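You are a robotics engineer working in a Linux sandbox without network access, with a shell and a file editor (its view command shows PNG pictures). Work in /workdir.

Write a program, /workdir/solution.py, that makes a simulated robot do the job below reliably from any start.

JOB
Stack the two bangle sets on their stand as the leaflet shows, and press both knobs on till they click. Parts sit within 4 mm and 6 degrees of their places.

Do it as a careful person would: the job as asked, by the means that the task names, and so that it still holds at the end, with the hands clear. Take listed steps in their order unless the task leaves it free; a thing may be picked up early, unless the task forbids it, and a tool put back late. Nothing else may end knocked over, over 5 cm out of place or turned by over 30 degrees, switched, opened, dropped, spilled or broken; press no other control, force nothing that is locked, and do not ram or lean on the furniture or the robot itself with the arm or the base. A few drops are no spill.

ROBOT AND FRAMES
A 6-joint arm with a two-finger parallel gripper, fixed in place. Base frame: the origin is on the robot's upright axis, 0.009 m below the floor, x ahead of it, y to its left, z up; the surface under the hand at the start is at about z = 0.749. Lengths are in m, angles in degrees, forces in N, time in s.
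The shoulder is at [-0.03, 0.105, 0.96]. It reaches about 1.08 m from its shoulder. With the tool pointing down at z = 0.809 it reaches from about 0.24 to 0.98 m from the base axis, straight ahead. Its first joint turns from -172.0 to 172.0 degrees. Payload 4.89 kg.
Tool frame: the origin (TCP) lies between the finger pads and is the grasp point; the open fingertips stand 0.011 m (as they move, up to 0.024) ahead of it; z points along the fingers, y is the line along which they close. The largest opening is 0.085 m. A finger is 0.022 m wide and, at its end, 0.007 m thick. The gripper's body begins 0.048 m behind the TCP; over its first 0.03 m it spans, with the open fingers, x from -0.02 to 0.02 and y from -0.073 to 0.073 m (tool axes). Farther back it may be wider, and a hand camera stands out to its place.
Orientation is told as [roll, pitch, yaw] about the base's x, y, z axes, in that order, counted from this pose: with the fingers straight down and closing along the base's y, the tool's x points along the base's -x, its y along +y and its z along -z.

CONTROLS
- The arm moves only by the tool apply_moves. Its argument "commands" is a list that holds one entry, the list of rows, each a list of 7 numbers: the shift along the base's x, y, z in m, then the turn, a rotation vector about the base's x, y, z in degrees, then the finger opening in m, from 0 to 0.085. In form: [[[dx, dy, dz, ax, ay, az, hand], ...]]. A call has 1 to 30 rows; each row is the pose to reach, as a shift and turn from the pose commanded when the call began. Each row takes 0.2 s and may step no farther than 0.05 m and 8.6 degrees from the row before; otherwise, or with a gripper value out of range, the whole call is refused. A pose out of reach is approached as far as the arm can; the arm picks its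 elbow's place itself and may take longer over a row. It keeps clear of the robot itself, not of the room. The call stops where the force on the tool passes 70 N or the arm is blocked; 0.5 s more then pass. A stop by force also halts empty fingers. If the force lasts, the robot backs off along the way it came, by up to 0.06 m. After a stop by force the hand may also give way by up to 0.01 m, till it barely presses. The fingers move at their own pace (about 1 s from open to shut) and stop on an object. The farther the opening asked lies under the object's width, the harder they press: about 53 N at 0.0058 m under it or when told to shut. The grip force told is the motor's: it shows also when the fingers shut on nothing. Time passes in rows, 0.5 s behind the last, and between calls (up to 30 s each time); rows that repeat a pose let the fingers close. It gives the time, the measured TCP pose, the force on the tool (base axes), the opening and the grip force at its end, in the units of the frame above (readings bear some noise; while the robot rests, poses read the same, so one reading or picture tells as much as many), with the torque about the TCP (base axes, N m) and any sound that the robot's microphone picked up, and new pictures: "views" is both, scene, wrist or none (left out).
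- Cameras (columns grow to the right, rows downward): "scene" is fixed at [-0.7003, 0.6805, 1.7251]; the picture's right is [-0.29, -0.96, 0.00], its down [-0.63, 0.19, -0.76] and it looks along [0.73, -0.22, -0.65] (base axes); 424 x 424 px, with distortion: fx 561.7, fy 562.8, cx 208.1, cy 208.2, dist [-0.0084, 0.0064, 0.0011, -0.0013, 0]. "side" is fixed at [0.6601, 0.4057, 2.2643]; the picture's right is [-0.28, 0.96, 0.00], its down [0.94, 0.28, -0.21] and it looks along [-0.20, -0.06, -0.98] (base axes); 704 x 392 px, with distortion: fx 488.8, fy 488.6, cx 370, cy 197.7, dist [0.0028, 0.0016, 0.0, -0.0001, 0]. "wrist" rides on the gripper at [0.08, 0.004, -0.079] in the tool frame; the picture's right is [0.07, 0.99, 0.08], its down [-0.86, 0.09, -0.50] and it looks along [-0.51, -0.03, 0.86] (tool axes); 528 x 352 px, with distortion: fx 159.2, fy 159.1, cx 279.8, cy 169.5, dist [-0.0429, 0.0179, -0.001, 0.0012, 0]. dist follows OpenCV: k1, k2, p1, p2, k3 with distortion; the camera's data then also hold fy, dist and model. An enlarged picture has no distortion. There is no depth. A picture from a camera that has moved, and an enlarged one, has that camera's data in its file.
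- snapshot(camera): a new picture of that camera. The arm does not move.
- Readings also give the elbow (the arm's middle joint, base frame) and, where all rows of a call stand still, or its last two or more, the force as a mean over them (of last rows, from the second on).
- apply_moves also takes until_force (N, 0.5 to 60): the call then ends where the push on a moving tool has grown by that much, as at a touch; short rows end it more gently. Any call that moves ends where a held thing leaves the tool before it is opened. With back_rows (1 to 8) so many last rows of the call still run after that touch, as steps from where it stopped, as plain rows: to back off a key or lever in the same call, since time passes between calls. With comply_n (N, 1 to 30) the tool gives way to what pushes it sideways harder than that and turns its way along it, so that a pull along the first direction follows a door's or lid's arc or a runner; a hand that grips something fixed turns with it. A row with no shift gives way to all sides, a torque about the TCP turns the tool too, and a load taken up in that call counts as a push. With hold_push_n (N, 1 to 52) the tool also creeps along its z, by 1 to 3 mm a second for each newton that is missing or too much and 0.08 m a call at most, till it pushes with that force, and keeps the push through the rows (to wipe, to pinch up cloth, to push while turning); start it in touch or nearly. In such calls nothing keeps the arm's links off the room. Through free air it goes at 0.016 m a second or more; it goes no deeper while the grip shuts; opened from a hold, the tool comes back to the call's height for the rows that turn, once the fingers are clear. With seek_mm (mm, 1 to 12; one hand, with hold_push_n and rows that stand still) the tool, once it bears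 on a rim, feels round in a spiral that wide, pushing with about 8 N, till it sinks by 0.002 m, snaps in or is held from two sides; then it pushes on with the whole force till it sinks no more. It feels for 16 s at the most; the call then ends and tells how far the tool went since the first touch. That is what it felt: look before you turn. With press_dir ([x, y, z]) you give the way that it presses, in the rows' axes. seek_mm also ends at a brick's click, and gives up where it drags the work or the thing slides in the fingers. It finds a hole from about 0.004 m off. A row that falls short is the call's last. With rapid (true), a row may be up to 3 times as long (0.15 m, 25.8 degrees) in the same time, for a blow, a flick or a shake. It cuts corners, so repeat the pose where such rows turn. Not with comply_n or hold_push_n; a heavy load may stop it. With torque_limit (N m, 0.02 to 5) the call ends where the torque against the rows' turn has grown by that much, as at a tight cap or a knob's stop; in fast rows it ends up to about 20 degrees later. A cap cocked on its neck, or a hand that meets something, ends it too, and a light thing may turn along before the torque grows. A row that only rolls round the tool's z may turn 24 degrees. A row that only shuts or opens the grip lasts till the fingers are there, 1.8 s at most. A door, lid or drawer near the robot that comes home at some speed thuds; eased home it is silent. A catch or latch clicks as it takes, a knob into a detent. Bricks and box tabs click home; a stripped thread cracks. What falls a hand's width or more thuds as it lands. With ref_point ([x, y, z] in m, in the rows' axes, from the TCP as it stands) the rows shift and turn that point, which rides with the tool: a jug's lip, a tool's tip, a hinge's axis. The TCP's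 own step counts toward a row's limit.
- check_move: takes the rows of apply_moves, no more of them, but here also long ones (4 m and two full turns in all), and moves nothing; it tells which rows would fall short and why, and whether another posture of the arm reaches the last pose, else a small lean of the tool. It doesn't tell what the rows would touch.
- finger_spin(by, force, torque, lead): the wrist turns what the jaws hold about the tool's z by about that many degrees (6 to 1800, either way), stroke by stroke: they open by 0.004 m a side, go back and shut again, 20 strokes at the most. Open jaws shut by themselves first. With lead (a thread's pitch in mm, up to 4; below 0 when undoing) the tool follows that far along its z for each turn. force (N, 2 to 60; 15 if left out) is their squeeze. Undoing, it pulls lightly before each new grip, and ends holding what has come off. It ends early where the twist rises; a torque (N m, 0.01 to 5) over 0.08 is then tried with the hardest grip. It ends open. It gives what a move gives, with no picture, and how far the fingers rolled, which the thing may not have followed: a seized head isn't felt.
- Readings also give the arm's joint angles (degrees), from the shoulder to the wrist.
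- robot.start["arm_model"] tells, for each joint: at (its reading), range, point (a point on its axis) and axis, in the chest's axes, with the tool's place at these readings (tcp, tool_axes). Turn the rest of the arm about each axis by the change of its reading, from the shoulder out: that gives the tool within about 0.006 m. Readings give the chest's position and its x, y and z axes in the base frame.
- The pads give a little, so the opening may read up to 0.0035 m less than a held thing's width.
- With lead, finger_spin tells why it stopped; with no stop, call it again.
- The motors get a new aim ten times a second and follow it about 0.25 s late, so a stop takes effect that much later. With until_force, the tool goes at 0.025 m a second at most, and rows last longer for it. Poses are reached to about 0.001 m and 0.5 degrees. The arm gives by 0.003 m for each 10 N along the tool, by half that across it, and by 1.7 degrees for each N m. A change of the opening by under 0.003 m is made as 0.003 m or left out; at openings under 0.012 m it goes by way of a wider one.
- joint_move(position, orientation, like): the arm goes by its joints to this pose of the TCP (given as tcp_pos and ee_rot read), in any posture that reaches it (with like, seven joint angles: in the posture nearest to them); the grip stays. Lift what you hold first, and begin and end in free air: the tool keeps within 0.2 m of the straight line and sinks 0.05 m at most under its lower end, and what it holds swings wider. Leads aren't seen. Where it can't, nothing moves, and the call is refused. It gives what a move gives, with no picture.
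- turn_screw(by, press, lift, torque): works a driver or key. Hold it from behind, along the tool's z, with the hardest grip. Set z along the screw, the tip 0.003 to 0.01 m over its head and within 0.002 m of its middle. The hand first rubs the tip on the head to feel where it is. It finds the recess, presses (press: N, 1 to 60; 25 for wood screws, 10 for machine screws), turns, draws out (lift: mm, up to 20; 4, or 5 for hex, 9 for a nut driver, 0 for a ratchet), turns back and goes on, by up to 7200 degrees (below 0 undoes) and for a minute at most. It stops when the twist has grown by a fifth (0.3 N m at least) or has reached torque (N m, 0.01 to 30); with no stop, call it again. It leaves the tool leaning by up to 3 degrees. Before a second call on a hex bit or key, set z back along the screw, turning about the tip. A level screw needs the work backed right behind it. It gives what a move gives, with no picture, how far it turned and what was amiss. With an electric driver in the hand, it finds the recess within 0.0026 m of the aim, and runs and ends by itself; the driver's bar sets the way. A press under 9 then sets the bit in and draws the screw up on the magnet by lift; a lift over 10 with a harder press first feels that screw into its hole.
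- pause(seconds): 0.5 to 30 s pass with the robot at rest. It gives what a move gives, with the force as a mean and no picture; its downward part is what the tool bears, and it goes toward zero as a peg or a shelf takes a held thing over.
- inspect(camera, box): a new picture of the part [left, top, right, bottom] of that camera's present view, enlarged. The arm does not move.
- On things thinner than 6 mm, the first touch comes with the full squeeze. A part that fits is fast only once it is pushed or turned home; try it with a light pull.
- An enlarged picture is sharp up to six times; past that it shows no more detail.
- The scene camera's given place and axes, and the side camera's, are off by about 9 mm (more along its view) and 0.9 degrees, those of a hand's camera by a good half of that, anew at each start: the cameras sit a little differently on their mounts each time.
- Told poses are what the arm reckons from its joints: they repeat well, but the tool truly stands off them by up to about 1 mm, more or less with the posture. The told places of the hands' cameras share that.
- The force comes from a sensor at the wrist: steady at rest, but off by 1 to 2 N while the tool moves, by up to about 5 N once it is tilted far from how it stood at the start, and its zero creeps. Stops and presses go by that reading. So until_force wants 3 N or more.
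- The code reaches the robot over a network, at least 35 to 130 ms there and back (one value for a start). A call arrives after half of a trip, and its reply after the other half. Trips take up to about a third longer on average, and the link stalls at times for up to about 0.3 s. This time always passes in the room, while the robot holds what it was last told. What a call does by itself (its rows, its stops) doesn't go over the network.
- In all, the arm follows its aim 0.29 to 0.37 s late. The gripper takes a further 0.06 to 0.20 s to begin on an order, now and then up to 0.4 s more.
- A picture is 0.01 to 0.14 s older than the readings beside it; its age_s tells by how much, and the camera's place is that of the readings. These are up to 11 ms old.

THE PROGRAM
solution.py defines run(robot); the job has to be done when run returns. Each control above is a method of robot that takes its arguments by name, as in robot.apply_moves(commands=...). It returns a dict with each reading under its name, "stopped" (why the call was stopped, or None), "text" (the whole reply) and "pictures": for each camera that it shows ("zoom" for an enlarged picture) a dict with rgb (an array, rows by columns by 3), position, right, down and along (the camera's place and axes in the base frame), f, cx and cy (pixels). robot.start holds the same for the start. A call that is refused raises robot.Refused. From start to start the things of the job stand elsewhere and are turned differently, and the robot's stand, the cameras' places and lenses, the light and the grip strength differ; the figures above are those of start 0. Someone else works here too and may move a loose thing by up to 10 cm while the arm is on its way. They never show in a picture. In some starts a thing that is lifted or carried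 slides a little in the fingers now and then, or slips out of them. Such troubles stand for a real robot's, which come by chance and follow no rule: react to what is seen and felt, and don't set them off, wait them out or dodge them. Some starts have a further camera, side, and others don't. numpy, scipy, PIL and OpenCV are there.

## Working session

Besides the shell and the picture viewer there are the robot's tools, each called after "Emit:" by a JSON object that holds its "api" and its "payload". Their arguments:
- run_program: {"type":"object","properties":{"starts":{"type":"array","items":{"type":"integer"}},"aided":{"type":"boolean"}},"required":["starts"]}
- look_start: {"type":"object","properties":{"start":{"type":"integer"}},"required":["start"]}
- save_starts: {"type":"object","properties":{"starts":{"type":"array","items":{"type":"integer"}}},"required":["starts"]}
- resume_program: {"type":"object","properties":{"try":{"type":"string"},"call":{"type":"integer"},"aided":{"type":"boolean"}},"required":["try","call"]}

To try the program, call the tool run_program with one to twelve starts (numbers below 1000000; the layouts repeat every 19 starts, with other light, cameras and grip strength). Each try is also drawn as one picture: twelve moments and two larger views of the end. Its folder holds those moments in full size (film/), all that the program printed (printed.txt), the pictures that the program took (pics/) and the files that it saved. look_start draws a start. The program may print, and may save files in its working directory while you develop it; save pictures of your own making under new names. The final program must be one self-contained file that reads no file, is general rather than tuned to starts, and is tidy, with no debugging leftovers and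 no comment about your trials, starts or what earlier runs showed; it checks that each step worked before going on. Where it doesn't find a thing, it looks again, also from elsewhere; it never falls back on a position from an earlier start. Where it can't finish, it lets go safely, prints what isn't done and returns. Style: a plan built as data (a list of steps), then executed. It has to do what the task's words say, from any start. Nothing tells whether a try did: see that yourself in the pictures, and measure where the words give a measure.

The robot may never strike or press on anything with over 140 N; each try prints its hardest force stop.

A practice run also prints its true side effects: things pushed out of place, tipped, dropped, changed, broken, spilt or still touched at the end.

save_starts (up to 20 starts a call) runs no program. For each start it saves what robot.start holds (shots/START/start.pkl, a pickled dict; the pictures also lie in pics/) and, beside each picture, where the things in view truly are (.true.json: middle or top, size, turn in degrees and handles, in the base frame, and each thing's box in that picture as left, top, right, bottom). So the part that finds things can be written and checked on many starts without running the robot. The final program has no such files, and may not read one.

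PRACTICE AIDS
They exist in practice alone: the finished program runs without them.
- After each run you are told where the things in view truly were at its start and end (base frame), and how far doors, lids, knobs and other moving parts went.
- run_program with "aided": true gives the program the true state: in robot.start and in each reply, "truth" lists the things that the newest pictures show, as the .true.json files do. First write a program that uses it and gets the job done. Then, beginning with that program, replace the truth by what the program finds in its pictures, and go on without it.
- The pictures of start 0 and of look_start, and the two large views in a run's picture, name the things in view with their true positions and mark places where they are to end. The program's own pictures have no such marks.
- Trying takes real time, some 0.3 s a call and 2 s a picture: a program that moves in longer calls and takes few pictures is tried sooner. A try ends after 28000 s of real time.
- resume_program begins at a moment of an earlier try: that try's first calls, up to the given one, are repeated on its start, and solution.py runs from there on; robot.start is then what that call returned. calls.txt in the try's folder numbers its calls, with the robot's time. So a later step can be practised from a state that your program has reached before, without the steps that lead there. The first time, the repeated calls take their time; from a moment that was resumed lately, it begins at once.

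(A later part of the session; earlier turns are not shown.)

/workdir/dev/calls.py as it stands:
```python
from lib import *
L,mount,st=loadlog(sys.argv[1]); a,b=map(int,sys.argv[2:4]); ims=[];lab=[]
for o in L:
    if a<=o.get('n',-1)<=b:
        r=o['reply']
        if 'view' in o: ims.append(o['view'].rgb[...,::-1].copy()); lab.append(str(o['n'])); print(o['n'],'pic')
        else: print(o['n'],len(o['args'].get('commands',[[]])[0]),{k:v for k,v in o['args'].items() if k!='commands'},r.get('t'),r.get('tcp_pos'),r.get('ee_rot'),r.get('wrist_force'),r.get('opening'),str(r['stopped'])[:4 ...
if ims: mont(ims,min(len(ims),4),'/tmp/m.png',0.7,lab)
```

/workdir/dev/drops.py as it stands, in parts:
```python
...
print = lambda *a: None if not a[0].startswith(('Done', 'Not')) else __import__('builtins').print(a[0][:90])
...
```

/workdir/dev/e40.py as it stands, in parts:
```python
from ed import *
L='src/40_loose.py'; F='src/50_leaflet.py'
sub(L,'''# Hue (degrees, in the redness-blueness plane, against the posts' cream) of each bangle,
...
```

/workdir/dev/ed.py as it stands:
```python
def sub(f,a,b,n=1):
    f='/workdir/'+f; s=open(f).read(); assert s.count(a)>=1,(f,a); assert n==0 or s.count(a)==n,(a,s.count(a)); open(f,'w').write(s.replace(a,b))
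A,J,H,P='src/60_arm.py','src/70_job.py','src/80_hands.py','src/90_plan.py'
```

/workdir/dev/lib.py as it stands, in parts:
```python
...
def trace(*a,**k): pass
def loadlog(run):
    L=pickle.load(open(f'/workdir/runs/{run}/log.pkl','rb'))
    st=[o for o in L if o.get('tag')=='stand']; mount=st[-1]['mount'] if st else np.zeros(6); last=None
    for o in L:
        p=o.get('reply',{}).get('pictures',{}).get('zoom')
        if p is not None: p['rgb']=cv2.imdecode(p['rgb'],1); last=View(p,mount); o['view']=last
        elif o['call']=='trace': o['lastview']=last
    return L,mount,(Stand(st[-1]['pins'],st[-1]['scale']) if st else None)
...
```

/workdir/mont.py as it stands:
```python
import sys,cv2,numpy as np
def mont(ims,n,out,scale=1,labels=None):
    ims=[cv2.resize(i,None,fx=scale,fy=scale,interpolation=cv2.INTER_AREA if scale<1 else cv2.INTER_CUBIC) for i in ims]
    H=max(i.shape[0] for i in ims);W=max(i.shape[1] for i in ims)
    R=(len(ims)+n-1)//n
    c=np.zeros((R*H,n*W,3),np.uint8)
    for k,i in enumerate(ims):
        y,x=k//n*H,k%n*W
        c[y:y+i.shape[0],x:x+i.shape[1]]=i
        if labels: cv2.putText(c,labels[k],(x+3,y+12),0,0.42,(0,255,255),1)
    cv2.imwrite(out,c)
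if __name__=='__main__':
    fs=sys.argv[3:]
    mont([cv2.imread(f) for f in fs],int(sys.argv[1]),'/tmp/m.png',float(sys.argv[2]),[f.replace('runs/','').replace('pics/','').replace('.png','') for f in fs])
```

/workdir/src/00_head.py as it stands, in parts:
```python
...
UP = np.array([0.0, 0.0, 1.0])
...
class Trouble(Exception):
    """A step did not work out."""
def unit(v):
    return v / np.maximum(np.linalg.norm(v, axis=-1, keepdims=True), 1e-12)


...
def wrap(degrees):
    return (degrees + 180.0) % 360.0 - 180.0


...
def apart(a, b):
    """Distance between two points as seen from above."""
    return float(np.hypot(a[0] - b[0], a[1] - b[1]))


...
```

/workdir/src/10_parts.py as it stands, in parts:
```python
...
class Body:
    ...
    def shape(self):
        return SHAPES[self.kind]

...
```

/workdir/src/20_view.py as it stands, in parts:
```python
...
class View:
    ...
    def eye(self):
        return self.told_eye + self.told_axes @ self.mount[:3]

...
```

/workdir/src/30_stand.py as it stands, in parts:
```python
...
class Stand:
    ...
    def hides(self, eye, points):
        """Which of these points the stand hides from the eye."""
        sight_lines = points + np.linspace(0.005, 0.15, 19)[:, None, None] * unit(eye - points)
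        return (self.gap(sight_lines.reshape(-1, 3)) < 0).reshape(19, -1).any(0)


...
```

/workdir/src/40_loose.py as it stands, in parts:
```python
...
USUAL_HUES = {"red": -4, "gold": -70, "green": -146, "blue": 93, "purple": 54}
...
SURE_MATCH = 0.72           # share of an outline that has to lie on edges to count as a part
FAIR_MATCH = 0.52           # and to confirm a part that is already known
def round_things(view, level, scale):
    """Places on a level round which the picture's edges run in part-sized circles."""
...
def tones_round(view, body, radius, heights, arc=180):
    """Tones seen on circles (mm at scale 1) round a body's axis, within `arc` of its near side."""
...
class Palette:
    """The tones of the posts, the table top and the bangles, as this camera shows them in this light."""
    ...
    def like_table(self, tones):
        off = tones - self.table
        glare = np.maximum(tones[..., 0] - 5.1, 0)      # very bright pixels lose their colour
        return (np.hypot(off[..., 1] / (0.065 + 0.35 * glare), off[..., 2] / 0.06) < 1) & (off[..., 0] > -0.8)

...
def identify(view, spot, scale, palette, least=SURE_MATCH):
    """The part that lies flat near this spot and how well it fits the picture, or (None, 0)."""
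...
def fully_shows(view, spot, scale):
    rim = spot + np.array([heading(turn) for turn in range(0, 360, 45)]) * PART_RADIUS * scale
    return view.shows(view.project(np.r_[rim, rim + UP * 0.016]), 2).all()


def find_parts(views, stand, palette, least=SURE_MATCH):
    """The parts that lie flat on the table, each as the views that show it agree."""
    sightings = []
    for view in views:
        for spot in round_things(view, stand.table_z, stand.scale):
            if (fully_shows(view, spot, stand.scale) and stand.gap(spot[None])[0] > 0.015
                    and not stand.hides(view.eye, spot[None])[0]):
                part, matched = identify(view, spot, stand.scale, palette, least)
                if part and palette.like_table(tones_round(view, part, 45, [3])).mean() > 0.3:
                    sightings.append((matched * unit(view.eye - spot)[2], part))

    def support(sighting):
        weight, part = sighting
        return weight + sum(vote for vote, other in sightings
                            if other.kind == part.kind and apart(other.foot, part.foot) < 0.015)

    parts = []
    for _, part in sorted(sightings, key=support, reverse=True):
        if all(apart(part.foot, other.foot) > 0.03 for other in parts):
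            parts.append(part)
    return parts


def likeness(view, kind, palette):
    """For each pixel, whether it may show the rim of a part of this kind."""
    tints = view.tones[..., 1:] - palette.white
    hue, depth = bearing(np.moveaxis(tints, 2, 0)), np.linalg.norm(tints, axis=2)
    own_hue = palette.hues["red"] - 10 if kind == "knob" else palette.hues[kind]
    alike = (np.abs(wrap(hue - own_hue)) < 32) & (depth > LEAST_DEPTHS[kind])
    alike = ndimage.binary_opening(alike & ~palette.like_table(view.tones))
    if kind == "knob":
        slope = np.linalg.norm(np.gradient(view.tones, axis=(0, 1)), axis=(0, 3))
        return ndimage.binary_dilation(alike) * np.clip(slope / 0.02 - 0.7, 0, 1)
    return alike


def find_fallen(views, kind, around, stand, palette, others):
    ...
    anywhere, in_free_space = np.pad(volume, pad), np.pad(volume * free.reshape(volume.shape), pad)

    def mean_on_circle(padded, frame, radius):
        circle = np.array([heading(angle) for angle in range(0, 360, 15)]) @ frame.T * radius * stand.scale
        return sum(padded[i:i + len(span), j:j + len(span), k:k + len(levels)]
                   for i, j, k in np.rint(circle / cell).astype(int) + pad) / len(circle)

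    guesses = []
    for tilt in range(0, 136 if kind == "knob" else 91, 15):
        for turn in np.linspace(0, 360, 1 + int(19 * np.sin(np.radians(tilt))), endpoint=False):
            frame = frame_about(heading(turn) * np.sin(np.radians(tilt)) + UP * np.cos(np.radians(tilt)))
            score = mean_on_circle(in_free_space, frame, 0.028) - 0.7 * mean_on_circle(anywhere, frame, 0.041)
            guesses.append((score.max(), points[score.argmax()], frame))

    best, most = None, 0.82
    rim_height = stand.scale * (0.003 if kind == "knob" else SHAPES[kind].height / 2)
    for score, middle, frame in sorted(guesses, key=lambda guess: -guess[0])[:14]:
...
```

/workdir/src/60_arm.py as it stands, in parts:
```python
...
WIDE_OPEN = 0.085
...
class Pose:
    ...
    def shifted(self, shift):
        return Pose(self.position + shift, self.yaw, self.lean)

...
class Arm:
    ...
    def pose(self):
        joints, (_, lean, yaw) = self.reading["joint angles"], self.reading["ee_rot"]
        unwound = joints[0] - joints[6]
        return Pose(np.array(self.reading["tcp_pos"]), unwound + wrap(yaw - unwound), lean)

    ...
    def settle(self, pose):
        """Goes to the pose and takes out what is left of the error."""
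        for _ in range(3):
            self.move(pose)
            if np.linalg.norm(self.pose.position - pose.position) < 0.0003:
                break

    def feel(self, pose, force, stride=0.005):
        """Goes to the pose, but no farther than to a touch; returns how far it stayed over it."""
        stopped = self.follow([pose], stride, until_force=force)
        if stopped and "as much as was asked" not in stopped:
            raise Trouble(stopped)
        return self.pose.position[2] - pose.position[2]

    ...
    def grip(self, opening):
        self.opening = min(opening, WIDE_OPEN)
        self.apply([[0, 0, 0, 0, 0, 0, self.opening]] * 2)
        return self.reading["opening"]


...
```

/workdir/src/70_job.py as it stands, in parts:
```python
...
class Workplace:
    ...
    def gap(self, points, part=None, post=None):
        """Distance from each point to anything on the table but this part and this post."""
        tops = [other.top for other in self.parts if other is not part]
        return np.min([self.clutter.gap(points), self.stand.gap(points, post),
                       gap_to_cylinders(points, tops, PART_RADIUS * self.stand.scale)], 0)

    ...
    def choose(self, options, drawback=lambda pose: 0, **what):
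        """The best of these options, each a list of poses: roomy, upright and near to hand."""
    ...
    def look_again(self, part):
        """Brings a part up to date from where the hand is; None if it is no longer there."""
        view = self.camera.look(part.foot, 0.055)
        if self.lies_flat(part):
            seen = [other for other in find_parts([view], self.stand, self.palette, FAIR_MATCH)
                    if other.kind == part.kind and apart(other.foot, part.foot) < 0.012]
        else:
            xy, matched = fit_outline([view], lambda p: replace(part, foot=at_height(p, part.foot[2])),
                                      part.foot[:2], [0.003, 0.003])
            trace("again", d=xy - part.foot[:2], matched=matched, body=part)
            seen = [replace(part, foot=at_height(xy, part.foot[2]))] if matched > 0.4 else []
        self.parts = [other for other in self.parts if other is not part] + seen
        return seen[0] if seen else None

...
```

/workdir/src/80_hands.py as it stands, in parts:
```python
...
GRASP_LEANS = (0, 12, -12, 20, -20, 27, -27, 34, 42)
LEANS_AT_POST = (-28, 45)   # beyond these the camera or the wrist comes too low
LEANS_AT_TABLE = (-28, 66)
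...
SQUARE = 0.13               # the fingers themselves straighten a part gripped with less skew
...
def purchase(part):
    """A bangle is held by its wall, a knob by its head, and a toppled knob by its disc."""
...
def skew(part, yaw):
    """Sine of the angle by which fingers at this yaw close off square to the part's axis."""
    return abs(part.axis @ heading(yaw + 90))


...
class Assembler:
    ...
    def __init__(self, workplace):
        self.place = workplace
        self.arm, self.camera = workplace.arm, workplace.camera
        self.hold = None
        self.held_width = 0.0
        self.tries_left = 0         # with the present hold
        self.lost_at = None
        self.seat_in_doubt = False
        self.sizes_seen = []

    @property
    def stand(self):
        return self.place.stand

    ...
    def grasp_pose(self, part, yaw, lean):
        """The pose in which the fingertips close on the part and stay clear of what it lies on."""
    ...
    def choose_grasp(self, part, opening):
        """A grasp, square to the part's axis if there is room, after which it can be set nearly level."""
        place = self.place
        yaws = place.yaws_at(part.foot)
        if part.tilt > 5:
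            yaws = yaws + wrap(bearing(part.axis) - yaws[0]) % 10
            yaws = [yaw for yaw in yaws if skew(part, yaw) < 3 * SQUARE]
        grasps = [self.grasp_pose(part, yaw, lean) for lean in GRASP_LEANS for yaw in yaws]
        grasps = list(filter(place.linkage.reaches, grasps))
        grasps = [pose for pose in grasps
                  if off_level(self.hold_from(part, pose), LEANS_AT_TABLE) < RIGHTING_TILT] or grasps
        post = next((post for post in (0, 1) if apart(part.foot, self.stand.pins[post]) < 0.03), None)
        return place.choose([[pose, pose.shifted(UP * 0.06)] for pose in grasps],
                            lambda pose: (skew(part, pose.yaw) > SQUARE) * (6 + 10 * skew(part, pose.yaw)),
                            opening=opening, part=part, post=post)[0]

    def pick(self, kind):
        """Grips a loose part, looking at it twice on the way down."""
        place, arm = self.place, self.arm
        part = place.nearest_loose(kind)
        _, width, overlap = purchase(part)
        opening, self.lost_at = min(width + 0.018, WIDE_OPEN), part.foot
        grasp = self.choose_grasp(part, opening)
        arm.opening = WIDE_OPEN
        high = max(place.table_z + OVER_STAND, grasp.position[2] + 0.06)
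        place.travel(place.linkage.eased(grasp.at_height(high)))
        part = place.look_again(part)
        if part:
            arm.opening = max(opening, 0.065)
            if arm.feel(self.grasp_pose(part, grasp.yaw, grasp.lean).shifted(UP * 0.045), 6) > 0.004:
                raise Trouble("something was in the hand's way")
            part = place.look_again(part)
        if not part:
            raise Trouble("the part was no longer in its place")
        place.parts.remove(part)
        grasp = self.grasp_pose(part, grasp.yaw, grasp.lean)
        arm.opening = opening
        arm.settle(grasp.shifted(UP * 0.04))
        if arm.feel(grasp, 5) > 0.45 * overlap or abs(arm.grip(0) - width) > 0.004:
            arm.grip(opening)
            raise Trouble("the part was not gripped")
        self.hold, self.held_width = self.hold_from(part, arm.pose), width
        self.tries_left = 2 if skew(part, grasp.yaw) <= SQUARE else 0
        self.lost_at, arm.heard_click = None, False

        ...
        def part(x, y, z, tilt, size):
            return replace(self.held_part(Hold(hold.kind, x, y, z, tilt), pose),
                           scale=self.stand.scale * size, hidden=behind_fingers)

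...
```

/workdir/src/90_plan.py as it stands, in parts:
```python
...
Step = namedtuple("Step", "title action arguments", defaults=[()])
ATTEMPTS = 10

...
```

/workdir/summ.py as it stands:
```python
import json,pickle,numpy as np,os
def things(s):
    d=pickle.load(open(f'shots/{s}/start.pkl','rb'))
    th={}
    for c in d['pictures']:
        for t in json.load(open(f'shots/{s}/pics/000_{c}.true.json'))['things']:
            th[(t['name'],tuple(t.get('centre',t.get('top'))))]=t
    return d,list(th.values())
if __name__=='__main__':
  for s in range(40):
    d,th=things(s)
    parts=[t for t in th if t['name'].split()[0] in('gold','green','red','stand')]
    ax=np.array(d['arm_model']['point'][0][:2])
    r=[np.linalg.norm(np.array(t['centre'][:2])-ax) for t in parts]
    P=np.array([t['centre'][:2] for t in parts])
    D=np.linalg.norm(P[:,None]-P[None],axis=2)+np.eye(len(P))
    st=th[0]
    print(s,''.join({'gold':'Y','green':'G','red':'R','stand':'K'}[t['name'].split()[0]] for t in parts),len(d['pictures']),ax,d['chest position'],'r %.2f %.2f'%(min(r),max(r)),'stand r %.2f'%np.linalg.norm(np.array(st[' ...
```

Emit:
{"api": "run_program", "payload": {"starts": [64,69,60,71], "aided": true}}

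```text
start 64: the program ran to its end; ended at 1352 s after 708 calls; force stops 0; side effects: none; picture: runs/028_start64/film.png
truly, at the start (base frame, m): bangle stand middle [0.245, 0.403, 0.802], turned -110.0 degrees; gold bangle middle [0.285, 0.653, 0.755], turned 41.0 degrees; gold bangle middle [0.529, 0.293, 0.755], turned -35.0 degrees; green bangle middle [0.493, 0.377, 0.753], turned 19.0 degrees; green bangle middle [0.071, 0.435, 0.753], turned 174.0 degrees; red bangle middle [-0.063, 0.496, 0.753], turned -111.0 degrees; red bangle middle [0.388, 0.482, 0.753], turned -135.0 degrees; green bangle middle [0.402, 0.156, 0.753], turned -132.0 degrees; green bangle middle [0.311, 0.548, 0.753], turned -5.0 degrees; gold bangle middle [0.173, 0.622, 0.755], turned 18.0 degrees; gold bangle middle [0.065, 0.714, 0.755], turned 93.0 degrees; stand knob middle [-0.073, 0.685, 0.764], turned -61.0 degrees; stand knob middle [0.661, 0.258, 0.764], turned -109.0 degrees
truly, at the end (base frame, m): bangle stand middle [0.245, 0.403, 0.802], turned -110.0 degrees; gold bangle middle [0.264, 0.456, 0.779], turned -161.0 degrees; gold bangle middle [0.226, 0.35, 0.835], turned -37.0 degrees; green bangle middle [0.226, 0.35, 0.82], turned 116.0 degrees; green bangle middle [0.227, 0.35, 0.794], turned 157.0 degrees; red bangle middle [0.264, 0.455, 0.807], turned -110.0 degrees; red bangle middle [0.226, 0.35, 0.807], turned -143.0 degrees; green bangle middle [0.265, 0.455, 0.82], turned -135.0 degrees; green bangle middle [0.264, 0.455, 0.794], turned -7.0 degrees; gold bangle middle [0.225, 0.351, 0.779], turned -117.0 degrees; gold bangle middle [0.265, 0.455, 0.835], turned 105.0 degrees; stand knob middle [0.226, 0.35, 0.866],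 turned -97.0 degrees; stand knob middle [0.264, 0.455, 0.866], turned 5.0 degrees
Done: gold, green, red, green, gold and both knobs.

start 69: the program ran to its end; ended at 714 s after 396 calls; force stops 0; side effects: none; picture: runs/028_start69/film.png
truly, at the start (base frame, m): bangle stand middle [0.379, 0.304, 0.797], turned -141.0 degrees; gold bangle middle [0.623, 0.311, 0.753], turned -123.0 degrees; gold bangle middle [0.471, 0.655, 0.753], turned 28.0 degrees; green bangle middle [0.726, -0.058, 0.751], turned -43.0 degrees; green bangle middle [0.491, 0.21, 0.751], turned 106.0 degrees; red bangle middle [0.522, 0.089, 0.751], turned -168.0 degrees; red bangle middle [0.18, 0.471, 0.751], turned 63.0 degrees; green bangle middle [0.672, 0.111, 0.751], turned 73.0 degrees; green bangle middle [0.422, 0.507, 0.751], turned -18.0 degrees; gold bangle middle [0.588, -0.074, 0.753], turned -58.0 degrees; gold bangle middle [0.657, -0.002, 0.753], turned -172.0 degrees; stand knob middle [0.257, 0.58, 0.762], turned -151.0 degrees; stand knob middle [0.786, 0.122, 0.762], turned -45.0 degrees; blue bangle middle [0.673, 0.181, 0.751], turned 147.0 degrees; leaflet middle [0.831, 0.434, 0.872], turned -67.0 degrees; face wash tube middle [0.439, -0.016, 0.839], turned 178.0 degrees
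truly, at the end (base frame, m): bangle stand middle [0.379, 0.304, 0.797], turned -141.0 degrees; gold bangle middle [0.339, 0.271, 0.775], turned -127.0 degrees; gold bangle middle [0.418, 0.335, 0.775], turned 28.0 degrees; green bangle middle [0.418, 0.336, 0.812], turned -39.0 degrees; green bangle middle [0.338, 0.272, 0.789], turned 110.0 degrees; red bangle middle [0.339, 0.272, 0.8], turned -169.0 degrees; red bangle middle [0.419, 0.336, 0.8], turned 61.0 degrees; green bangle middle [0.339, 0.273, 0.812], turned 69.0 degrees; green bangle middle [0.419, 0.336, 0.789], turned -23.0 degrees; gold bangle middle [0.419, 0.335, 0.826], turned -59.0 degrees; gold bangle middle [0.339, 0.272, 0.826], turned -123.0 degrees; stand knob middle [0.339, 0.272, 0.855], turned 155.0 degrees; stand knob middle [0.419, 0.336, 0.855], turned 8.0 degrees
Done: gold, green, red, green, gold and both knobs.

start 60: the program ran to its end; ended at 1039 s after 557 calls; force stops 0; side effects: none; picture: runs/028_start60/film.png
truly, at the start (base frame, m): bangle stand middle [0.514, -0.275, 0.803], turned -20.0 degrees; gold bangle middle [0.639, -0.096, 0.755], turned -124.0 degrees; gold bangle middle [0.749, -0.082, 0.755], turned -67.0 degrees; green bangle middle [0.451, -0.081, 0.753], turned -142.0 degrees; green bangle middle [0.509, 0.136, 0.753], turned -175.0 degrees; red bangle middle [0.441, -0.647, 0.753], turned -170.0 degrees; red bangle middle [0.936, 0.037, 0.753], turned -152.0 degrees; green bangle middle [0.744, -0.382, 0.753], turned -14.0 degrees; green bangle middle [0.761, 0.101, 0.753], turned -140.0 degrees; gold bangle middle [0.499, -0.46, 0.755], turned -83.0 degrees; gold bangle middle [0.6, -0.584, 0.755], turned 114.0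 degrees; stand knob middle [0.65, 0.258, 0.764], turned 6.0 degrees; stand knob middle [0.727, -0.573, 0.764], turned -40.0 degrees; purple bangle middle [0.812, 0.024, 0.753], turned 88.0 degrees
truly, at the end (base frame, m): bangle stand middle [0.514, -0.275, 0.803], turned -20.0 degrees; gold bangle middle [0.568, -0.294, 0.779], turned -125.0 degrees; gold bangle middle [0.461, -0.256, 0.836], turned 129.0 degrees; green bangle middle [0.461, -0.256, 0.794], turned 18.0 degrees; green bangle middle [0.46, -0.255, 0.821], turned 70.0 degrees; red bangle middle [0.461, -0.256, 0.807], turned -128.0 degrees; red bangle middle [0.568, -0.295, 0.807], turned 23.0 degrees; green bangle middle [0.567, -0.295, 0.794], turned 78.0 degrees; green bangle middle [0.568, -0.294, 0.821], turned -153.0 degrees; gold bangle middle [0.462, -0.257, 0.779], turned -83.0 degrees; gold bangle middle [0.569, -0.295, 0.836], turned 117.0 degrees; stand knob middle [0.568, -0.295, 0.867], turned -7.0 degrees; stand knob middle [0.461, -0.256, 0.867], turned 138.0 degrees
Done: gold, green, red, green, gold and both knobs.

start 71: the program ran to its end; ended at 511 s after 254 calls; force stops 0; side effects: none; picture: runs/028_start71/film.png
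truly, at the start (base frame, m): bangle stand middle [0.416, 0.402, 0.807], turned -51.0 degrees; gold bangle middle [0.315, 0.562, 0.757], turned -103.0 degrees; gold bangle middle [0.449, 0.106, 0.757], turned -4.0 degrees; green bangle middle [0.309, 0.822, 0.755], turned 139.0 degrees; green bangle middle [0.557, 0.081, 0.755], turned 23.0 degrees; red bangle middle [0.52, 0.442, 0.755], turned -73.0 degrees; red bangle middle [0.659, 0.083, 0.755], turned 65.0 degrees; green bangle middle [0.123, 0.736, 0.755], turned 112.0 degrees; green bangle middle [0.523, 0.575, 0.755], turned -105.0 degrees; gold bangle middle [0.092, 0.532, 0.757], turned 73.0 degrees; gold bangle middle [0.278, 0.331, 0.757], turned -86.0 degrees; stand knob middle [0.163, 0.612, 0.767], turned -94.0 degrees; stand knob middle [0.524, 0.237, 0.767], turned 32.0 degrees; purple bangle middle [0.396, 0.7, 0.755], turned 158.0 degrees
truly, at the end (base frame, m): bangle stand middle [0.416, 0.402, 0.807], turned -51.0 degrees; gold bangle middle [0.453, 0.356, 0.782], turned -101.0 degrees; gold bangle middle [0.449, 0.106, 0.757], turned -4.0 degrees; green bangle middle [0.309, 0.822, 0.755], turned 139.0 degrees; green bangle middle [0.557, 0.081, 0.755], turned 23.0 degrees; red bangle middle [0.52, 0.442, 0.755], turned -73.0 degrees; red bangle middle [0.659, 0.083, 0.755], turned 65.0 degrees; green bangle middle [0.123, 0.736, 0.755], turned 112.0 degrees; green bangle middle [0.532, 0.421, 0.766], turned -95.0 degrees; gold bangle middle [0.092, 0.532, 0.757], turned 73.0 degrees; gold bangle middle [0.38, 0.447, 0.782], turned -87.0 degrees; stand knob middle [0.163, 0.612, 0.767], turned -94.0 degrees; stand knob middle [0.524, 0.237, 0.767], turned 32.0 degrees; leaflet middle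 [0.707, 0.671, 0.872], turned -52.0 degrees; blue bangle middle [0.717, 0.276, 0.755], turned 127.0 degrees
Not done: put a green bangle on post 1 as layer 2; put a green bangle on post 2 as layer 2
```

```bash
cd /workdir && grep -A24 DROP runs/028_start71/trace.txt | tail -26 | cut -c1-150; grep -h TROUBLE runs/028*/trace.txt | sed 's/.*why=//' | cut -c1-60 | sort | uniq -c; n=$(grep DROP runs/028_start71/trace.txt | tail -1 | sed 's/\].*//;s/\[//'); python3 dev/calls.py 028_start71 $((n+8)) $((n+23)) | cut -c1-130 | tail -9
```

```text
[108] DROP kind=green q=[0.5293 0.4321 0.7489]
[108] TROUBLE step=put a green bangle on post 1 as layer 2 why=drop
[113] choose cost=0.0121 lean=0.0
[115] sits tint=[ 0.315  -0.7939]
[121] fallen kind=green score=0.9680056 most=0.9568 foot=[0.5311 0.4233 0.0119] tilt=21.4172
[121] choose cost=13.1585 lean=0
[123] again d=[ 0.0001 -0.0001] matched=0.8649
[125] again d=[ 0.0001 -0.0002] matched=0.807
[128] TROUBLE step=put a green bangle on post 1 as layer 2 why=the part was not gripped
[135] fallen kind=green score=0.95523936 most=0.908 foot=[0.5309 0.4233 0.012 ] tilt=21.4447
[135] choose cost=13.5884 lean=0
[137] again d=[0.0001 0.0001] matched=0.8568
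[139] again d=[ 0.0003 -0.0003] matched=0.8471
[142] TROUBLE step=put a green bangle on post 1 as layer 2 why=the part was not gripped
[149] fallen kind=green score=0.9347405 most=0.9631 foot=[0.531  0.4233 0.0117] tilt=21.1128
[149] choose cost=13.6136 lean=0
[151] again d=[-0.0002  0.0001] matched=0.8451
[153] again d=[ 0.0001 -0.0002] matched=0.9317
[158] TROUBLE step=put a green bangle on post 1 as layer 2 why=the part was not gripped
[165] fallen kind=green score=0.930945 most=0.9266 foot=[0.5311 0.4232 0.0119] tilt=21.4119
[165] choose cost=13.3791 lean=0
[167] again d=[0.     0.0004] matched=0.8688
[169] again d=[-0.0002 -0.0004] matched=0.8653
[174] TROUBLE step=put a green bangle on post 1 as layer 2 why=the part was not gripped
[181] fallen kind=green score=0.9327534 most=0.9598 foot=[0.531  0.4235 0.0118] tilt=21.5445
      2 a pose was out of reach
     19 drop
      2 stopped in row 4: the held thing left the tool; the commande
      6 the part had to be set down for a better grip
      7 the part was no longer in its place
      9 the part was not gripped
123 pic
124 23 {'until_force': 6} 225.0 [0.5327, 0.4208, 0.826] [-0.3, 0.1, 101.1] [0.0, -0.8, 0.5] 0.0812 None 
125 pic
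126 3 {} 226.6 [0.5327, 0.4208, 0.8209] [0.2, 0.1, 101.1] [0.7, -0.4, 0.3] 0.0812 None 
127 10 {'until_force': 5} 229.1 [0.5328, 0.4208, 0.7866] [0.2, -0.2, 100.7] [0.0, -0.5, 1.5] 0.0812 stopped in row 9: the force on
128 2 {} 230.2 [0.5328, 0.4208, 0.7867] [0.1, -0.2, 100.7] [0.0, -0.5, 1.4] 0.0812 None 
129 6 {} 232.2 [0.5324, 0.4207, 0.929] [-0.2, -0.3, 100.7] [1.2, -0.1, -1.1] 0.0812 None 
130 23 {} 237.6 [0.5189, 0.4301, 1.0172] [0.0, -7.9, -23.1] [1.2, -0.1, -0.3] 0.0851 None 
131 pic
```

View /tmp/m.png

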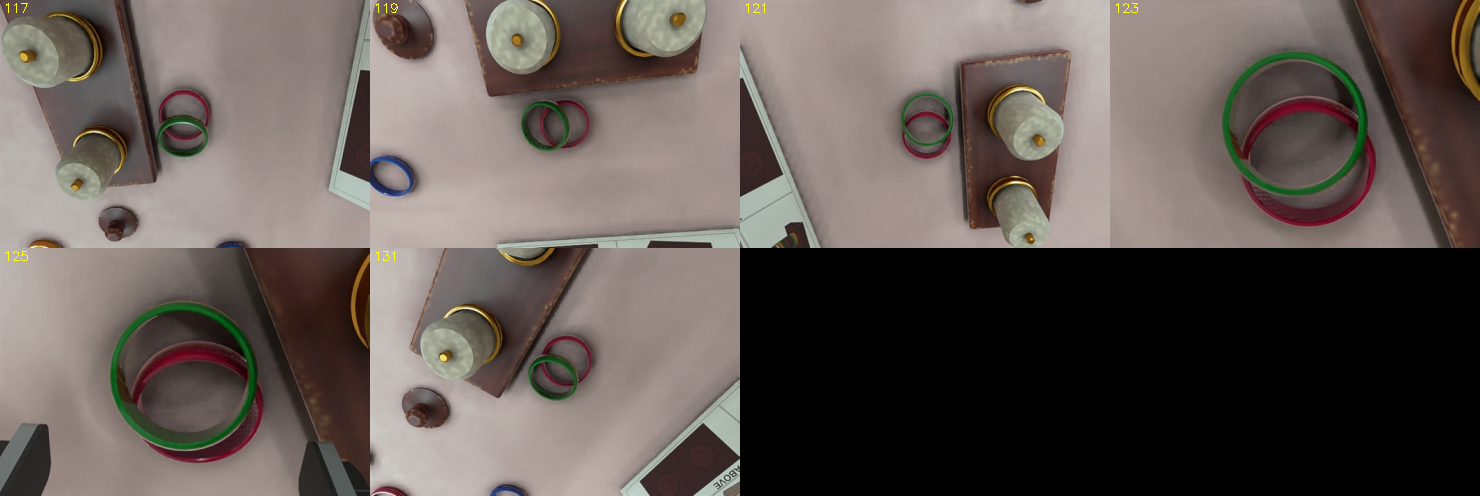

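```bash
cd /workdir/dev && python3 - <<'E'
from ed import *
sub(H,'''        self.sizes_seen = []
''','''        self.sizes_seen, self.failed_grasps = [], []
''')
sub(H,'''        return place.choose([[pose, pose.shifted(UP * 0.06)] for pose in grasps],
                            lambda pose: (skew(part, pose.yaw) > SQUARE) * (6 + 10 * skew(part, pose.yaw)),
                            opening=opening, part=part, post=post)[0]
''','''
        def drawback(pose):
            failures = sum(apart(pose.position, failed.position) < 0.015
                           and abs(wrap(2 * (pose.yaw - failed.yaw))) < 16 for failed in self.failed_grasps)
            return 8 * failures + (skew(part, pose.yaw) > SQUARE) * (6 + 10 * skew(part, pose.yaw))

        return place.choose([[pose, pose.shifted(UP * 0.06)] for pose in grasps], drawback,
                            opening=opening, part=part, post=post)[0]

    def close_on(self, part, grasp):
        """Feels down round the part, with narrower fingers if it meets something, and grips."""
        arm, (_, width, overlap) = self.arm, purchase(part)
        for play in FINGER_PLAYS:
            arm.opening = min(width + play, WIDE_OPEN)
            arm.settle(grasp.shifted(UP * 0.04))
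            if arm.feel(grasp, 5) < 0.45 * overlap:
                if abs(arm.grip(0) - width) < 0.004:
                    return
                arm.grip(width + play)
                break
        self.failed_grasps.append(grasp)
        raise Trouble("the part was not gripped")
''')
sub(H,'''        _, width, overlap = purchase(part)
        opening, self.lost_at = min(width + 0.018, WIDE_OPEN), part.foot
''','''        width = purchase(part).width
        opening, self.lost_at = min(width + FINGER_PLAYS[0], WIDE_OPEN), part.foot
''')
sub(H,'''        grasp = self.grasp_pose(part, grasp.yaw, grasp.lean)
        arm.opening = opening
        arm.settle(grasp.shifted(UP * 0.04))
        if arm.feel(grasp, 5) > 0.45 * overlap or abs(arm.grip(0) - width) > 0.004:
            arm.grip(opening)
            raise Trouble("the part was not gripped")
''','''        self.close_on(part, self.grasp_pose(part, grasp.yaw, grasp.lean))
''')
sub(H,'LEANS_AT_POST =','FINGER_PLAYS = (0.018, 0.007)\nLEANS_AT_POST =')
E
cd .. && grep -B3 "out of reach\|no longer" runs/028*/trace.txt | sed 's/runs.028_start//; s/.trace.txt//; s/step=.*why=//' | cut -c1-260
```

```text
60-[180] down short=0.0005
60-[183] sits tint=[-0.7893 -0.4581]
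60-[183] choose cost=0.0173 lean=0
60:[187] TROUBLE the part was no longer in its place
--
64-[180] down short=-0.0003
64-[183] sits tint=[ 0.2159 -0.6613]
64-[183] choose cost=1.5456 lean=0
64:[188] TROUBLE the part was no longer in its place
--
64-[454] sits tint=[ 0.2087 -0.8332]
64-[454] choose cost=0.0024 lean=0
64-[464] !! t=884.4 None heard=None op=0.0252 p=[0.538, 0.4829, 1.0285] ['row 26 (row 26: joint 6 at its end (1 is at the shoulder); short by 0.039 m and 1.0 degrees)']
64:[464] TROUBLE a pose was out of reach
--
64-[502] sits tint=[ 0.006  -0.0227]
64-[508] fallen kind=knob score=0.96558845 most=0.82 foot=None tilt=None
64-[508] choose cost=0.0037 lean=0
64:[510] TROUBLE the part was no longer in its place
64-[516] fallen kind=knob score=0.64704734 most=0.82 foot=None tilt=None
64-[548] choose cost=0.0274 lean=0
64:[551] TROUBLE the part was no longer in its place
64-[557] fallen kind=knob score=0.5704451 most=0.82 foot=None tilt=None
64-[584] choose cost=0.0272 lean=0
64:[586] TROUBLE the part was no longer in its place
64-[592] fallen kind=knob score=0.6307543 most=0.82 foot=None tilt=None
64-[624] choose cost=12.9049 lean=0
64:[626] TROUBLE the part was no longer in its place
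--
64-[666] TROUBLE the part had to be set down for a better grip
64-[672] fallen kind=knob score=0.90449244 most=0.9597 foot=[0.2342 0.6144 0.0008] tilt=0.1667
64-[672] choose cost=0.0167 lean=0
64:[674] TROUBLE the part was no longer in its place
--
69-[295] again d=[0.0001 0.0001] matched=0.8641
69-[297] again d=[-0.0004 -0.0003] matched=0.9332
69-[304] !! t=539.6 None heard=None op=0.0529 p=[0.446, 0.1934, 0.9196] ["row 20 (row 20: the arm would meet the robot's body; short by 0.033 m and 0.0 degrees)"]
69:[304] TROUBLE a pose was out of reach
```

```bash
cd /workdir && cat dev/t25.py; python3 dev/calls.py 028_start64 503 510 >/dev/null; cp /tmp/m.png /tmp/m1.png; python3 dev/calls.py 028_start64 669 676 >/dev/null; python3 -c "
import cv2,numpy as np
a,b=cv2.imread('/tmp/m1.png'),cv2.imread('/tmp/m.png'); b=np.pad(b,((0,0),(0,a.shape[1]-b.shape[1]),(0,0))); cv2.imwrite('/tmp/m.png',np.vstack([a[:248],b[:248]]))"; awk -F'[][]' '$2>=624' runs/028_start64/trace.txt | cut -c1-140 | head -16
```

```text
from lib import *
import os
from multiprocessing import Pool
def job(d):
    L,mount,st=loadlog(os.path.basename(d)); V=[]; out=[]; T=[]
    pal=Palette([o['view'] for o in L if 'view' in o][:13],st)
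    for o in L:
        if 'view' in o: V.append(o['view']); T.append(o['reply'].get('truth') or []); n=o['n']
        if o.get('tag')=='fallen':
            S=Stand(o['_pins'],st.scale,tuple(o['_stacks'])); oth=[Body(k,f,st.scale) for k,f in o['_others']]; info={}
            sys.modules['lib'].trace=lambda tag,**k: info.update(k)
            t=time.time(); b=find_fallen(V[-3:],o['kind'],o['_around'],S,pal,oth); t=time.time()-t
            c=[np.array(x['centre']) for x in sum(T[-3:],[]) if o['kind'] in x['name']]
            c=[p for p in c if np.abs(p-o['_around'])[:2].max()<0.15 and all(apart(p,q.foot)>0.008 for q in oth) and min(apart(p,q) for q in S.pins)>0.005]
            e=min([np.linalg.norm(p-b.foot-b.axis*b.height/2) for p in c],default=9) if b else None
            tag='ok' if b and e<0.012 else 'PHANTOM' if b else 'MISS' if c else 'none'
            out.append((tag,d[-11:],n,o['kind'],round(float(info['score']),2),round(info['most'],2),round(t,1)))
    return out
R=sum(Pool(4).map(job,[d for r in sys.argv[1:] for d in sorted(glob.glob(f'/workdir/runs/{r}*'))]),[])
ok=[r for r in R if r[0]=='ok']; print(len(ok),'ok; min score',sorted(r[4] for r in ok)[:5],'min match',sorted(r[5] for r in ok)[:5],max(r[6] for r in R))
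for r in R:
    if r[0]!='ok': print(r)
[624] choose cost=12.9049 lean=0
[626] TROUBLE step=set a knob on post 2 why=the part was no longer in its place
[632] fallen kind=knob score=0.87942934 most=0.9464 foot=[0.3121 0.5532 0.0347] tilt=165.7416
[632] choose cost=9.131 lean=20
[634] again d=[ 0.     -0.0003] matched=0.7679
[636] again d=[-0.0005 -0.0003] matched=0.5893
[646] TROUBLE step=set a knob on post 2 why=the part had to be set down for a better grip
[652] fallen kind=knob score=0.88929826 most=1.0 foot=[0.2332 0.6162 0.0287] tilt=127.3932
[652] choose cost=4.8342 lean=-12
[654] again d=[0.0002 0.0001] matched=0.9277
[656] again d=[-0.0001 -0.0002] matched=0.675
[666] TROUBLE step=set a knob on post 2 why=the part had to be set down for a better grip
[672] fallen kind=knob score=0.90449244 most=0.9597 foot=[0.2342 0.6144 0.0008] tilt=0.1667
[672] choose cost=0.0167 lean=0
[674] TROUBLE step=set a knob on post 2 why=the part was no longer in its place
[680] fallen kind=knob score=0.55610055 most=0.82 foot=None tilt=None
```

View /tmp/m.png

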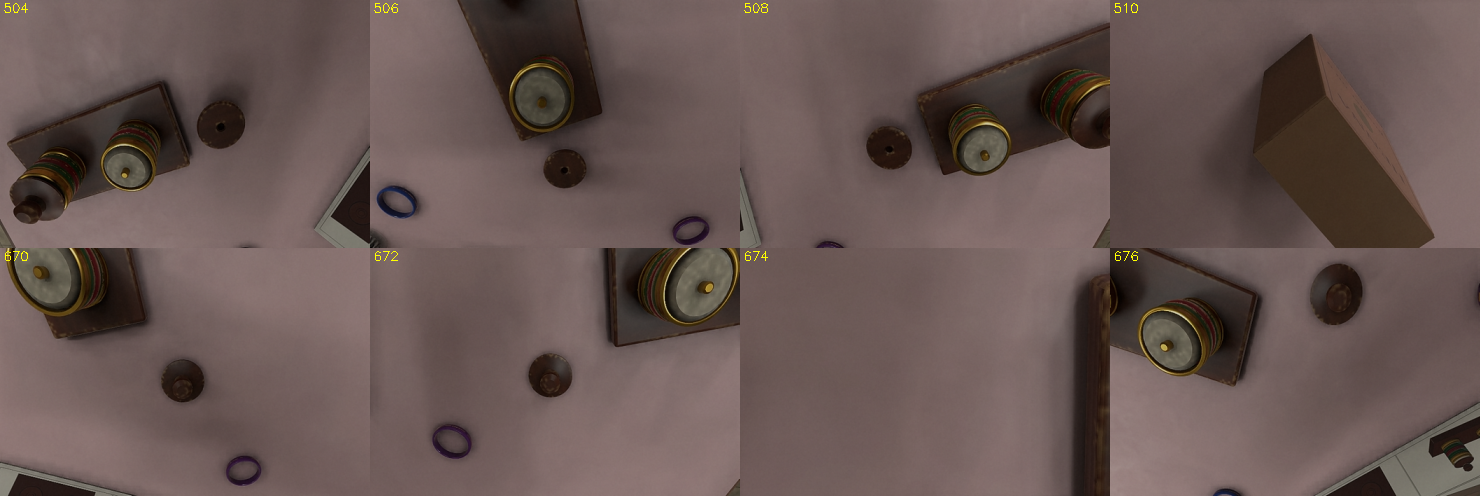

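```bash
cd /workdir/dev && cat > t37.py <<'E'
from lib import *
import os
from multiprocessing import Pool
def job(d):
    run=os.path.basename(d); L,m,st=loadlog(run)
    if st is None: return []
    V=[o['view'] for o in L if 'view' in o][:13]
    ic=[float(l.split('hue=')[1].split()[0]) for l in open(d+'/trace.txt') if ' icon ' in l][-5:]
    pal=Palette(V,st,{**USUAL_HUES,**dict(zip(['gold','green','red'],ic))}); S=[]
    for i,v in enumerate(V):
        for spot in round_things(v,st.table_z,st.scale):
            if fully_shows(v,spot,st.scale) and st.gap(spot[None])[0]>0.015 and not st.hides(v.eye,spot[None])[0]:
                p,mm=identify(v,spot,st.scale,pal)
                if p:
                    lt=pal.like_table(tones_round(v,p,45,[3])).mean()
                    if lt>0.3: S.append((i,p,mm,lt))
    out=[]
    for p in find_parts(V,st,pal):
        s=[x for x in S if x[1].kind==p.kind and apart(x[1].foot,p.foot)<0.015]
        n=sum(fully_shows(v,p.foot,st.scale) and not st.hides(v.eye,p.foot[None])[0] and apart(v.eye,p.foot)<1.4*(v.eye[2]-st.table_z) for v in V)
        out.append((run,p.kind,p.foot[:2].round(2),len(s),int(n),round(max(x[2] for x in s),2),float(round(max(x[3] for x in s),2)),round(apart(p.foot,st.middle),2)))
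    return out
R=sum(Pool(4).map(job,[d for r in sys.argv[1:] for d in sorted(glob.glob(f'/workdir/runs/{r}*'))]),[])
import collections
print({k[-2:]:v for k,v in collections.Counter(r[0] for r in R).items() if v!=14})
for r in R:
    if r[3]<2 or r[5]<0.85 or r[6]<0.7: print(*r)
E
python3 t37.py 021 022 023 024
```

```text
{'50': 15, '64': 15}
022_start50 knob [ 0.66 -0.47] 1 1 0.86 0.32 0.83
022_start55 knob [0.41 0.91] 1 1 0.93 1.0 0.5
022_start56 red [0.61 0.33] 1 1 1.0 1.0 0.25
024_start64 knob [-0.09  0.86] 1 3 0.67 0.7 0.57
024_start70 green [1.07 0.07] 1 2 0.99 1.0 0.41
024_start73 knob [0.41 0.89] 1 1 0.88 1.0 0.48
```

```bash
cd /workdir/dev && python3 - <<'E'
from ed import *
L='src/40_loose.py'
s=open('/workdir/'+L).read()
a=s.index('def find_parts('); b=s.index('def likeness(')
s=s[:a]+'''def sightings_in(view, stand, palette, least=SURE_MATCH):
    """The parts that a view shows flat on the table, each with how clearly it shows (0 to 1)."""
    for spot in round_things(view, stand.table_z, stand.scale):
        if (fully_shows(view, spot, stand.scale) and stand.gap(spot[None])[0] > 0.015
                and not stand.hides(view.eye, spot[None])[0]):
            part, matched = identify(view, spot, stand.scale, palette, least)
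            table_round_it = palette.like_table(tones_round(view, part, 45, [3])).mean() if part else 0
            if table_round_it > 0.3:
                yield part, matched * table_round_it


def find_parts(views, stand, palette):
    """The parts that lie flat on the table, each as the views that show it agree."""
    sightings = [(part, clearness, clearness * unit(view.eye - part.foot)[2])
                 for view in views for part, clearness in sightings_in(view, stand, palette)]
    votes = {}
    for part, _, own_vote in sightings:
        clearness, vote = np.sum([weights for other, *weights in sightings
                                  if other.kind == part.kind and apart(other.foot, part.foot) < 0.015], 0)
        if clearness > 0.55:
            votes[part] = vote + own_vote
    parts = []
    for part in sorted(votes, key=votes.get, reverse=True):
        if all(apart(part.foot, other.foot) > 0.03 for other in parts):
            parts.append(part)
    return parts


'''+s[b:]
open('/workdir/'+L,'w').write(s)
sub(L,'range(0, 136 if','range(0, 181 if')
sub(J,'''            seen = [other for other in find_parts([view], self.stand, self.palette, FAIR_MATCH)
''','''            seen = [other for other, _ in sightings_in(view, self.stand, self.palette, FAIR_MATCH)
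''')
sub(J,'if other is not part] + seen\n','if other is not part] + seen[:1]\n')
sub(P,'ATTEMPTS = 10','ATTEMPTS = 14')
E
python3 t37.py 021 022 023 024; sed -i 's/\[:13\],st)$/[:13],st,{**USUAL_HUES,**dict(zip(["gold","green","red"],[o["hue"] for o in L if o.get("tag")=="icon"][-5:]))})/' t25.py; python3 t25.py 025 026 027 028
```

```text
{}
022_start55 knob [0.41 0.91] 1 1 0.93 1.0 0.5
022_start56 red [0.61 0.33] 1 1 1.0 1.0 0.25
024_start70 green [1.07 0.07] 1 2 0.99 1.0 0.41
024_start73 knob [0.41 0.89] 1 1 0.88 1.0 0.48
103 ok; min score [0.36, 0.61, 0.7, 0.71, 0.71] min match [0.86, 0.9, 0.9, 0.91, 0.91] 10.4
('PHANTOM', '025_start54', 102, 'gold', 0.57, 0.99, 5.6)
('PHANTOM', '025_start66', 307, 'green', 0.95, 0.93, 7.4)
('MISS', '025_start66', 407, 'knob', 0.84, 0.82, 9.7)
('none', '025_start70', 408, 'knob', 0.57, 0.82, 8.7)
('none', '025_start70', 458, 'knob', 0.54, 0.82, 10.4)
('PHANTOM', '026_start63', 169, 'green', 0.53, 0.98, 6.3)
('PHANTOM', '026_start67', 136, 'gold', 0.95, 0.94, 6.1)
('PHANTOM', '026_start67', 162, 'green', 0.66, 0.98, 6.7)
('MISS', '026_start67', 450, 'knob', 0.83, 0.82, 8.2)
('MISS', '026_start67', 461, 'knob', 0.8, 0.82, 7.0)
('MISS', '026_start67', 472, 'knob', 0.82, 0.82, 8.3)
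('MISS', '026_start67', 483, 'knob', 0.83, 0.82, 7.7)
('PHANTOM', '026_start75', 140, 'green', 0.98, 0.95, 7.2)
('PHANTOM', '027_start57', 118, 'green', 0.83, 0.94, 6.3)
('PHANTOM', '027_start64', 123, 'gold', 0.88, 0.99, 4.2)
('PHANTOM', '027_start64', 144, 'gold', 0.93, 0.98, 5.9)
('none', '027_start69', 309, 'knob', 0.63, 0.82, 8.5)
('none', '027_start69', 325, 'knob', 0.65, 0.82, 8.7)
('none', '027_start69', 339, 'knob', 0.55, 0.82, 7.8)
('none', '027_start69', 357, 'knob', 0.58, 0.82, 8.6)
('none', '027_start75', 459, 'knob', 0.77, 0.82, 8.6)
('PHANTOM', '028_start60', 121, 'green', 0.5, 0.96, 5.6)
('PHANTOM', '028_start60', 262, 'red', 0.98, 0.92, 7.2)
('none', '028_start60', 528, 'knob', 0.57, 0.82, 5.9)
('none', '028_start64', 516, 'knob', 0.65, 0.82, 1.9)
('none', '028_start64', 557, 'knob', 0.57, 0.82, 1.8)
('none', '028_start64', 592, 'knob', 0.63, 0.82, 2.0)
('none', '028_start64', 680, 'knob', 0.56, 0.82, 1.7)
```

```bash
cd /workdir && awk -F'[][]' '$2>=436 && $2<=530' runs/026_start67/trace.txt | sed 's/step=.*why=//' | cut -c1-120 | head -30; python3 dev/calls.py 026_start67 445 454 >/dev/null; cp /tmp/m.png /tmp/m1.png; python3 dev/calls.py 025_start66 402 410 >/dev/null; python3 -c "
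import cv2,numpy as np
a,b=cv2.imread('/tmp/m1.png'),cv2.imread('/tmp/m.png'); b=np.pad(b,((0,0),(0,a.shape[1]-b.shape[1]),(0,0))); cv2.imwrite('/tmp/m.png',np.vstack([a,b[:248]]))"
```

```text
[440] !! t=764.5 None heard=thud op=0.0331 p=[0.5442, 0.6834, 0.8847] []
[441] DROP kind=knob q=[0.5444 0.6833 0.737 ]
[441] TROUBLE drop
[450] fallen kind=knob score=0.8283304 most=0.78 foot=None tilt=None
[450] choose cost=0.949 lean=0
[454] TROUBLE the part was no longer in its place
[461] fallen kind=knob score=0.7962101 most=0.78 foot=None tilt=None
[461] choose cost=0.4727 lean=0
[465] TROUBLE the part was no longer in its place
[472] fallen kind=knob score=0.8198539 most=0.78 foot=None tilt=None
[472] choose cost=1.5119 lean=0
[476] TROUBLE the part was no longer in its place
[483] fallen kind=knob score=0.7977948 most=0.8923 foot=[0.5447 0.6803 0.0068] tilt=14.8666
[483] choose cost=0.0797 lean=0
[485] again d=[-0.0004  0.    ] matched=0.7789
[487] again d=[ 0.0002 -0.0002] matched=0.7123
[490] choose cost=4.5074 lean=14.8666
[492] pin d=[[0.0004 0.0001 0.    ]]
[492] hold hold=[ -0.0058   0.       0.0359 -14.8666] dx=-0.0005 y=0.0003 size=1.007 matched=0.9565
[497] down short=0.0005
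[500] sits tint=[0.2584 0.0421]
[500] choose cost=0.0014 lean=0.0
[506] press force=6 short=0.0013 clicks=False
[507] !! t=891.4 stopped in row 7: the force on the tool changed by as much as was asked; the commanded pose now lies on
[507] press force=14 short=0.0001 clicks=True
[508] choose cost=0.0106 lean=0
[519] !! t=914.9 None heard=thud op=0.0335 p=[0.5286, 0.6897, 0.8847] []
[520] DROP kind=knob q=[0.529 0.69  0.737]
[520] TROUBLE drop
[529] fallen kind=knob score=0.79391605 most=0.9111 foot=[0.5202 0.668  0.0003] tilt=0.7358
```

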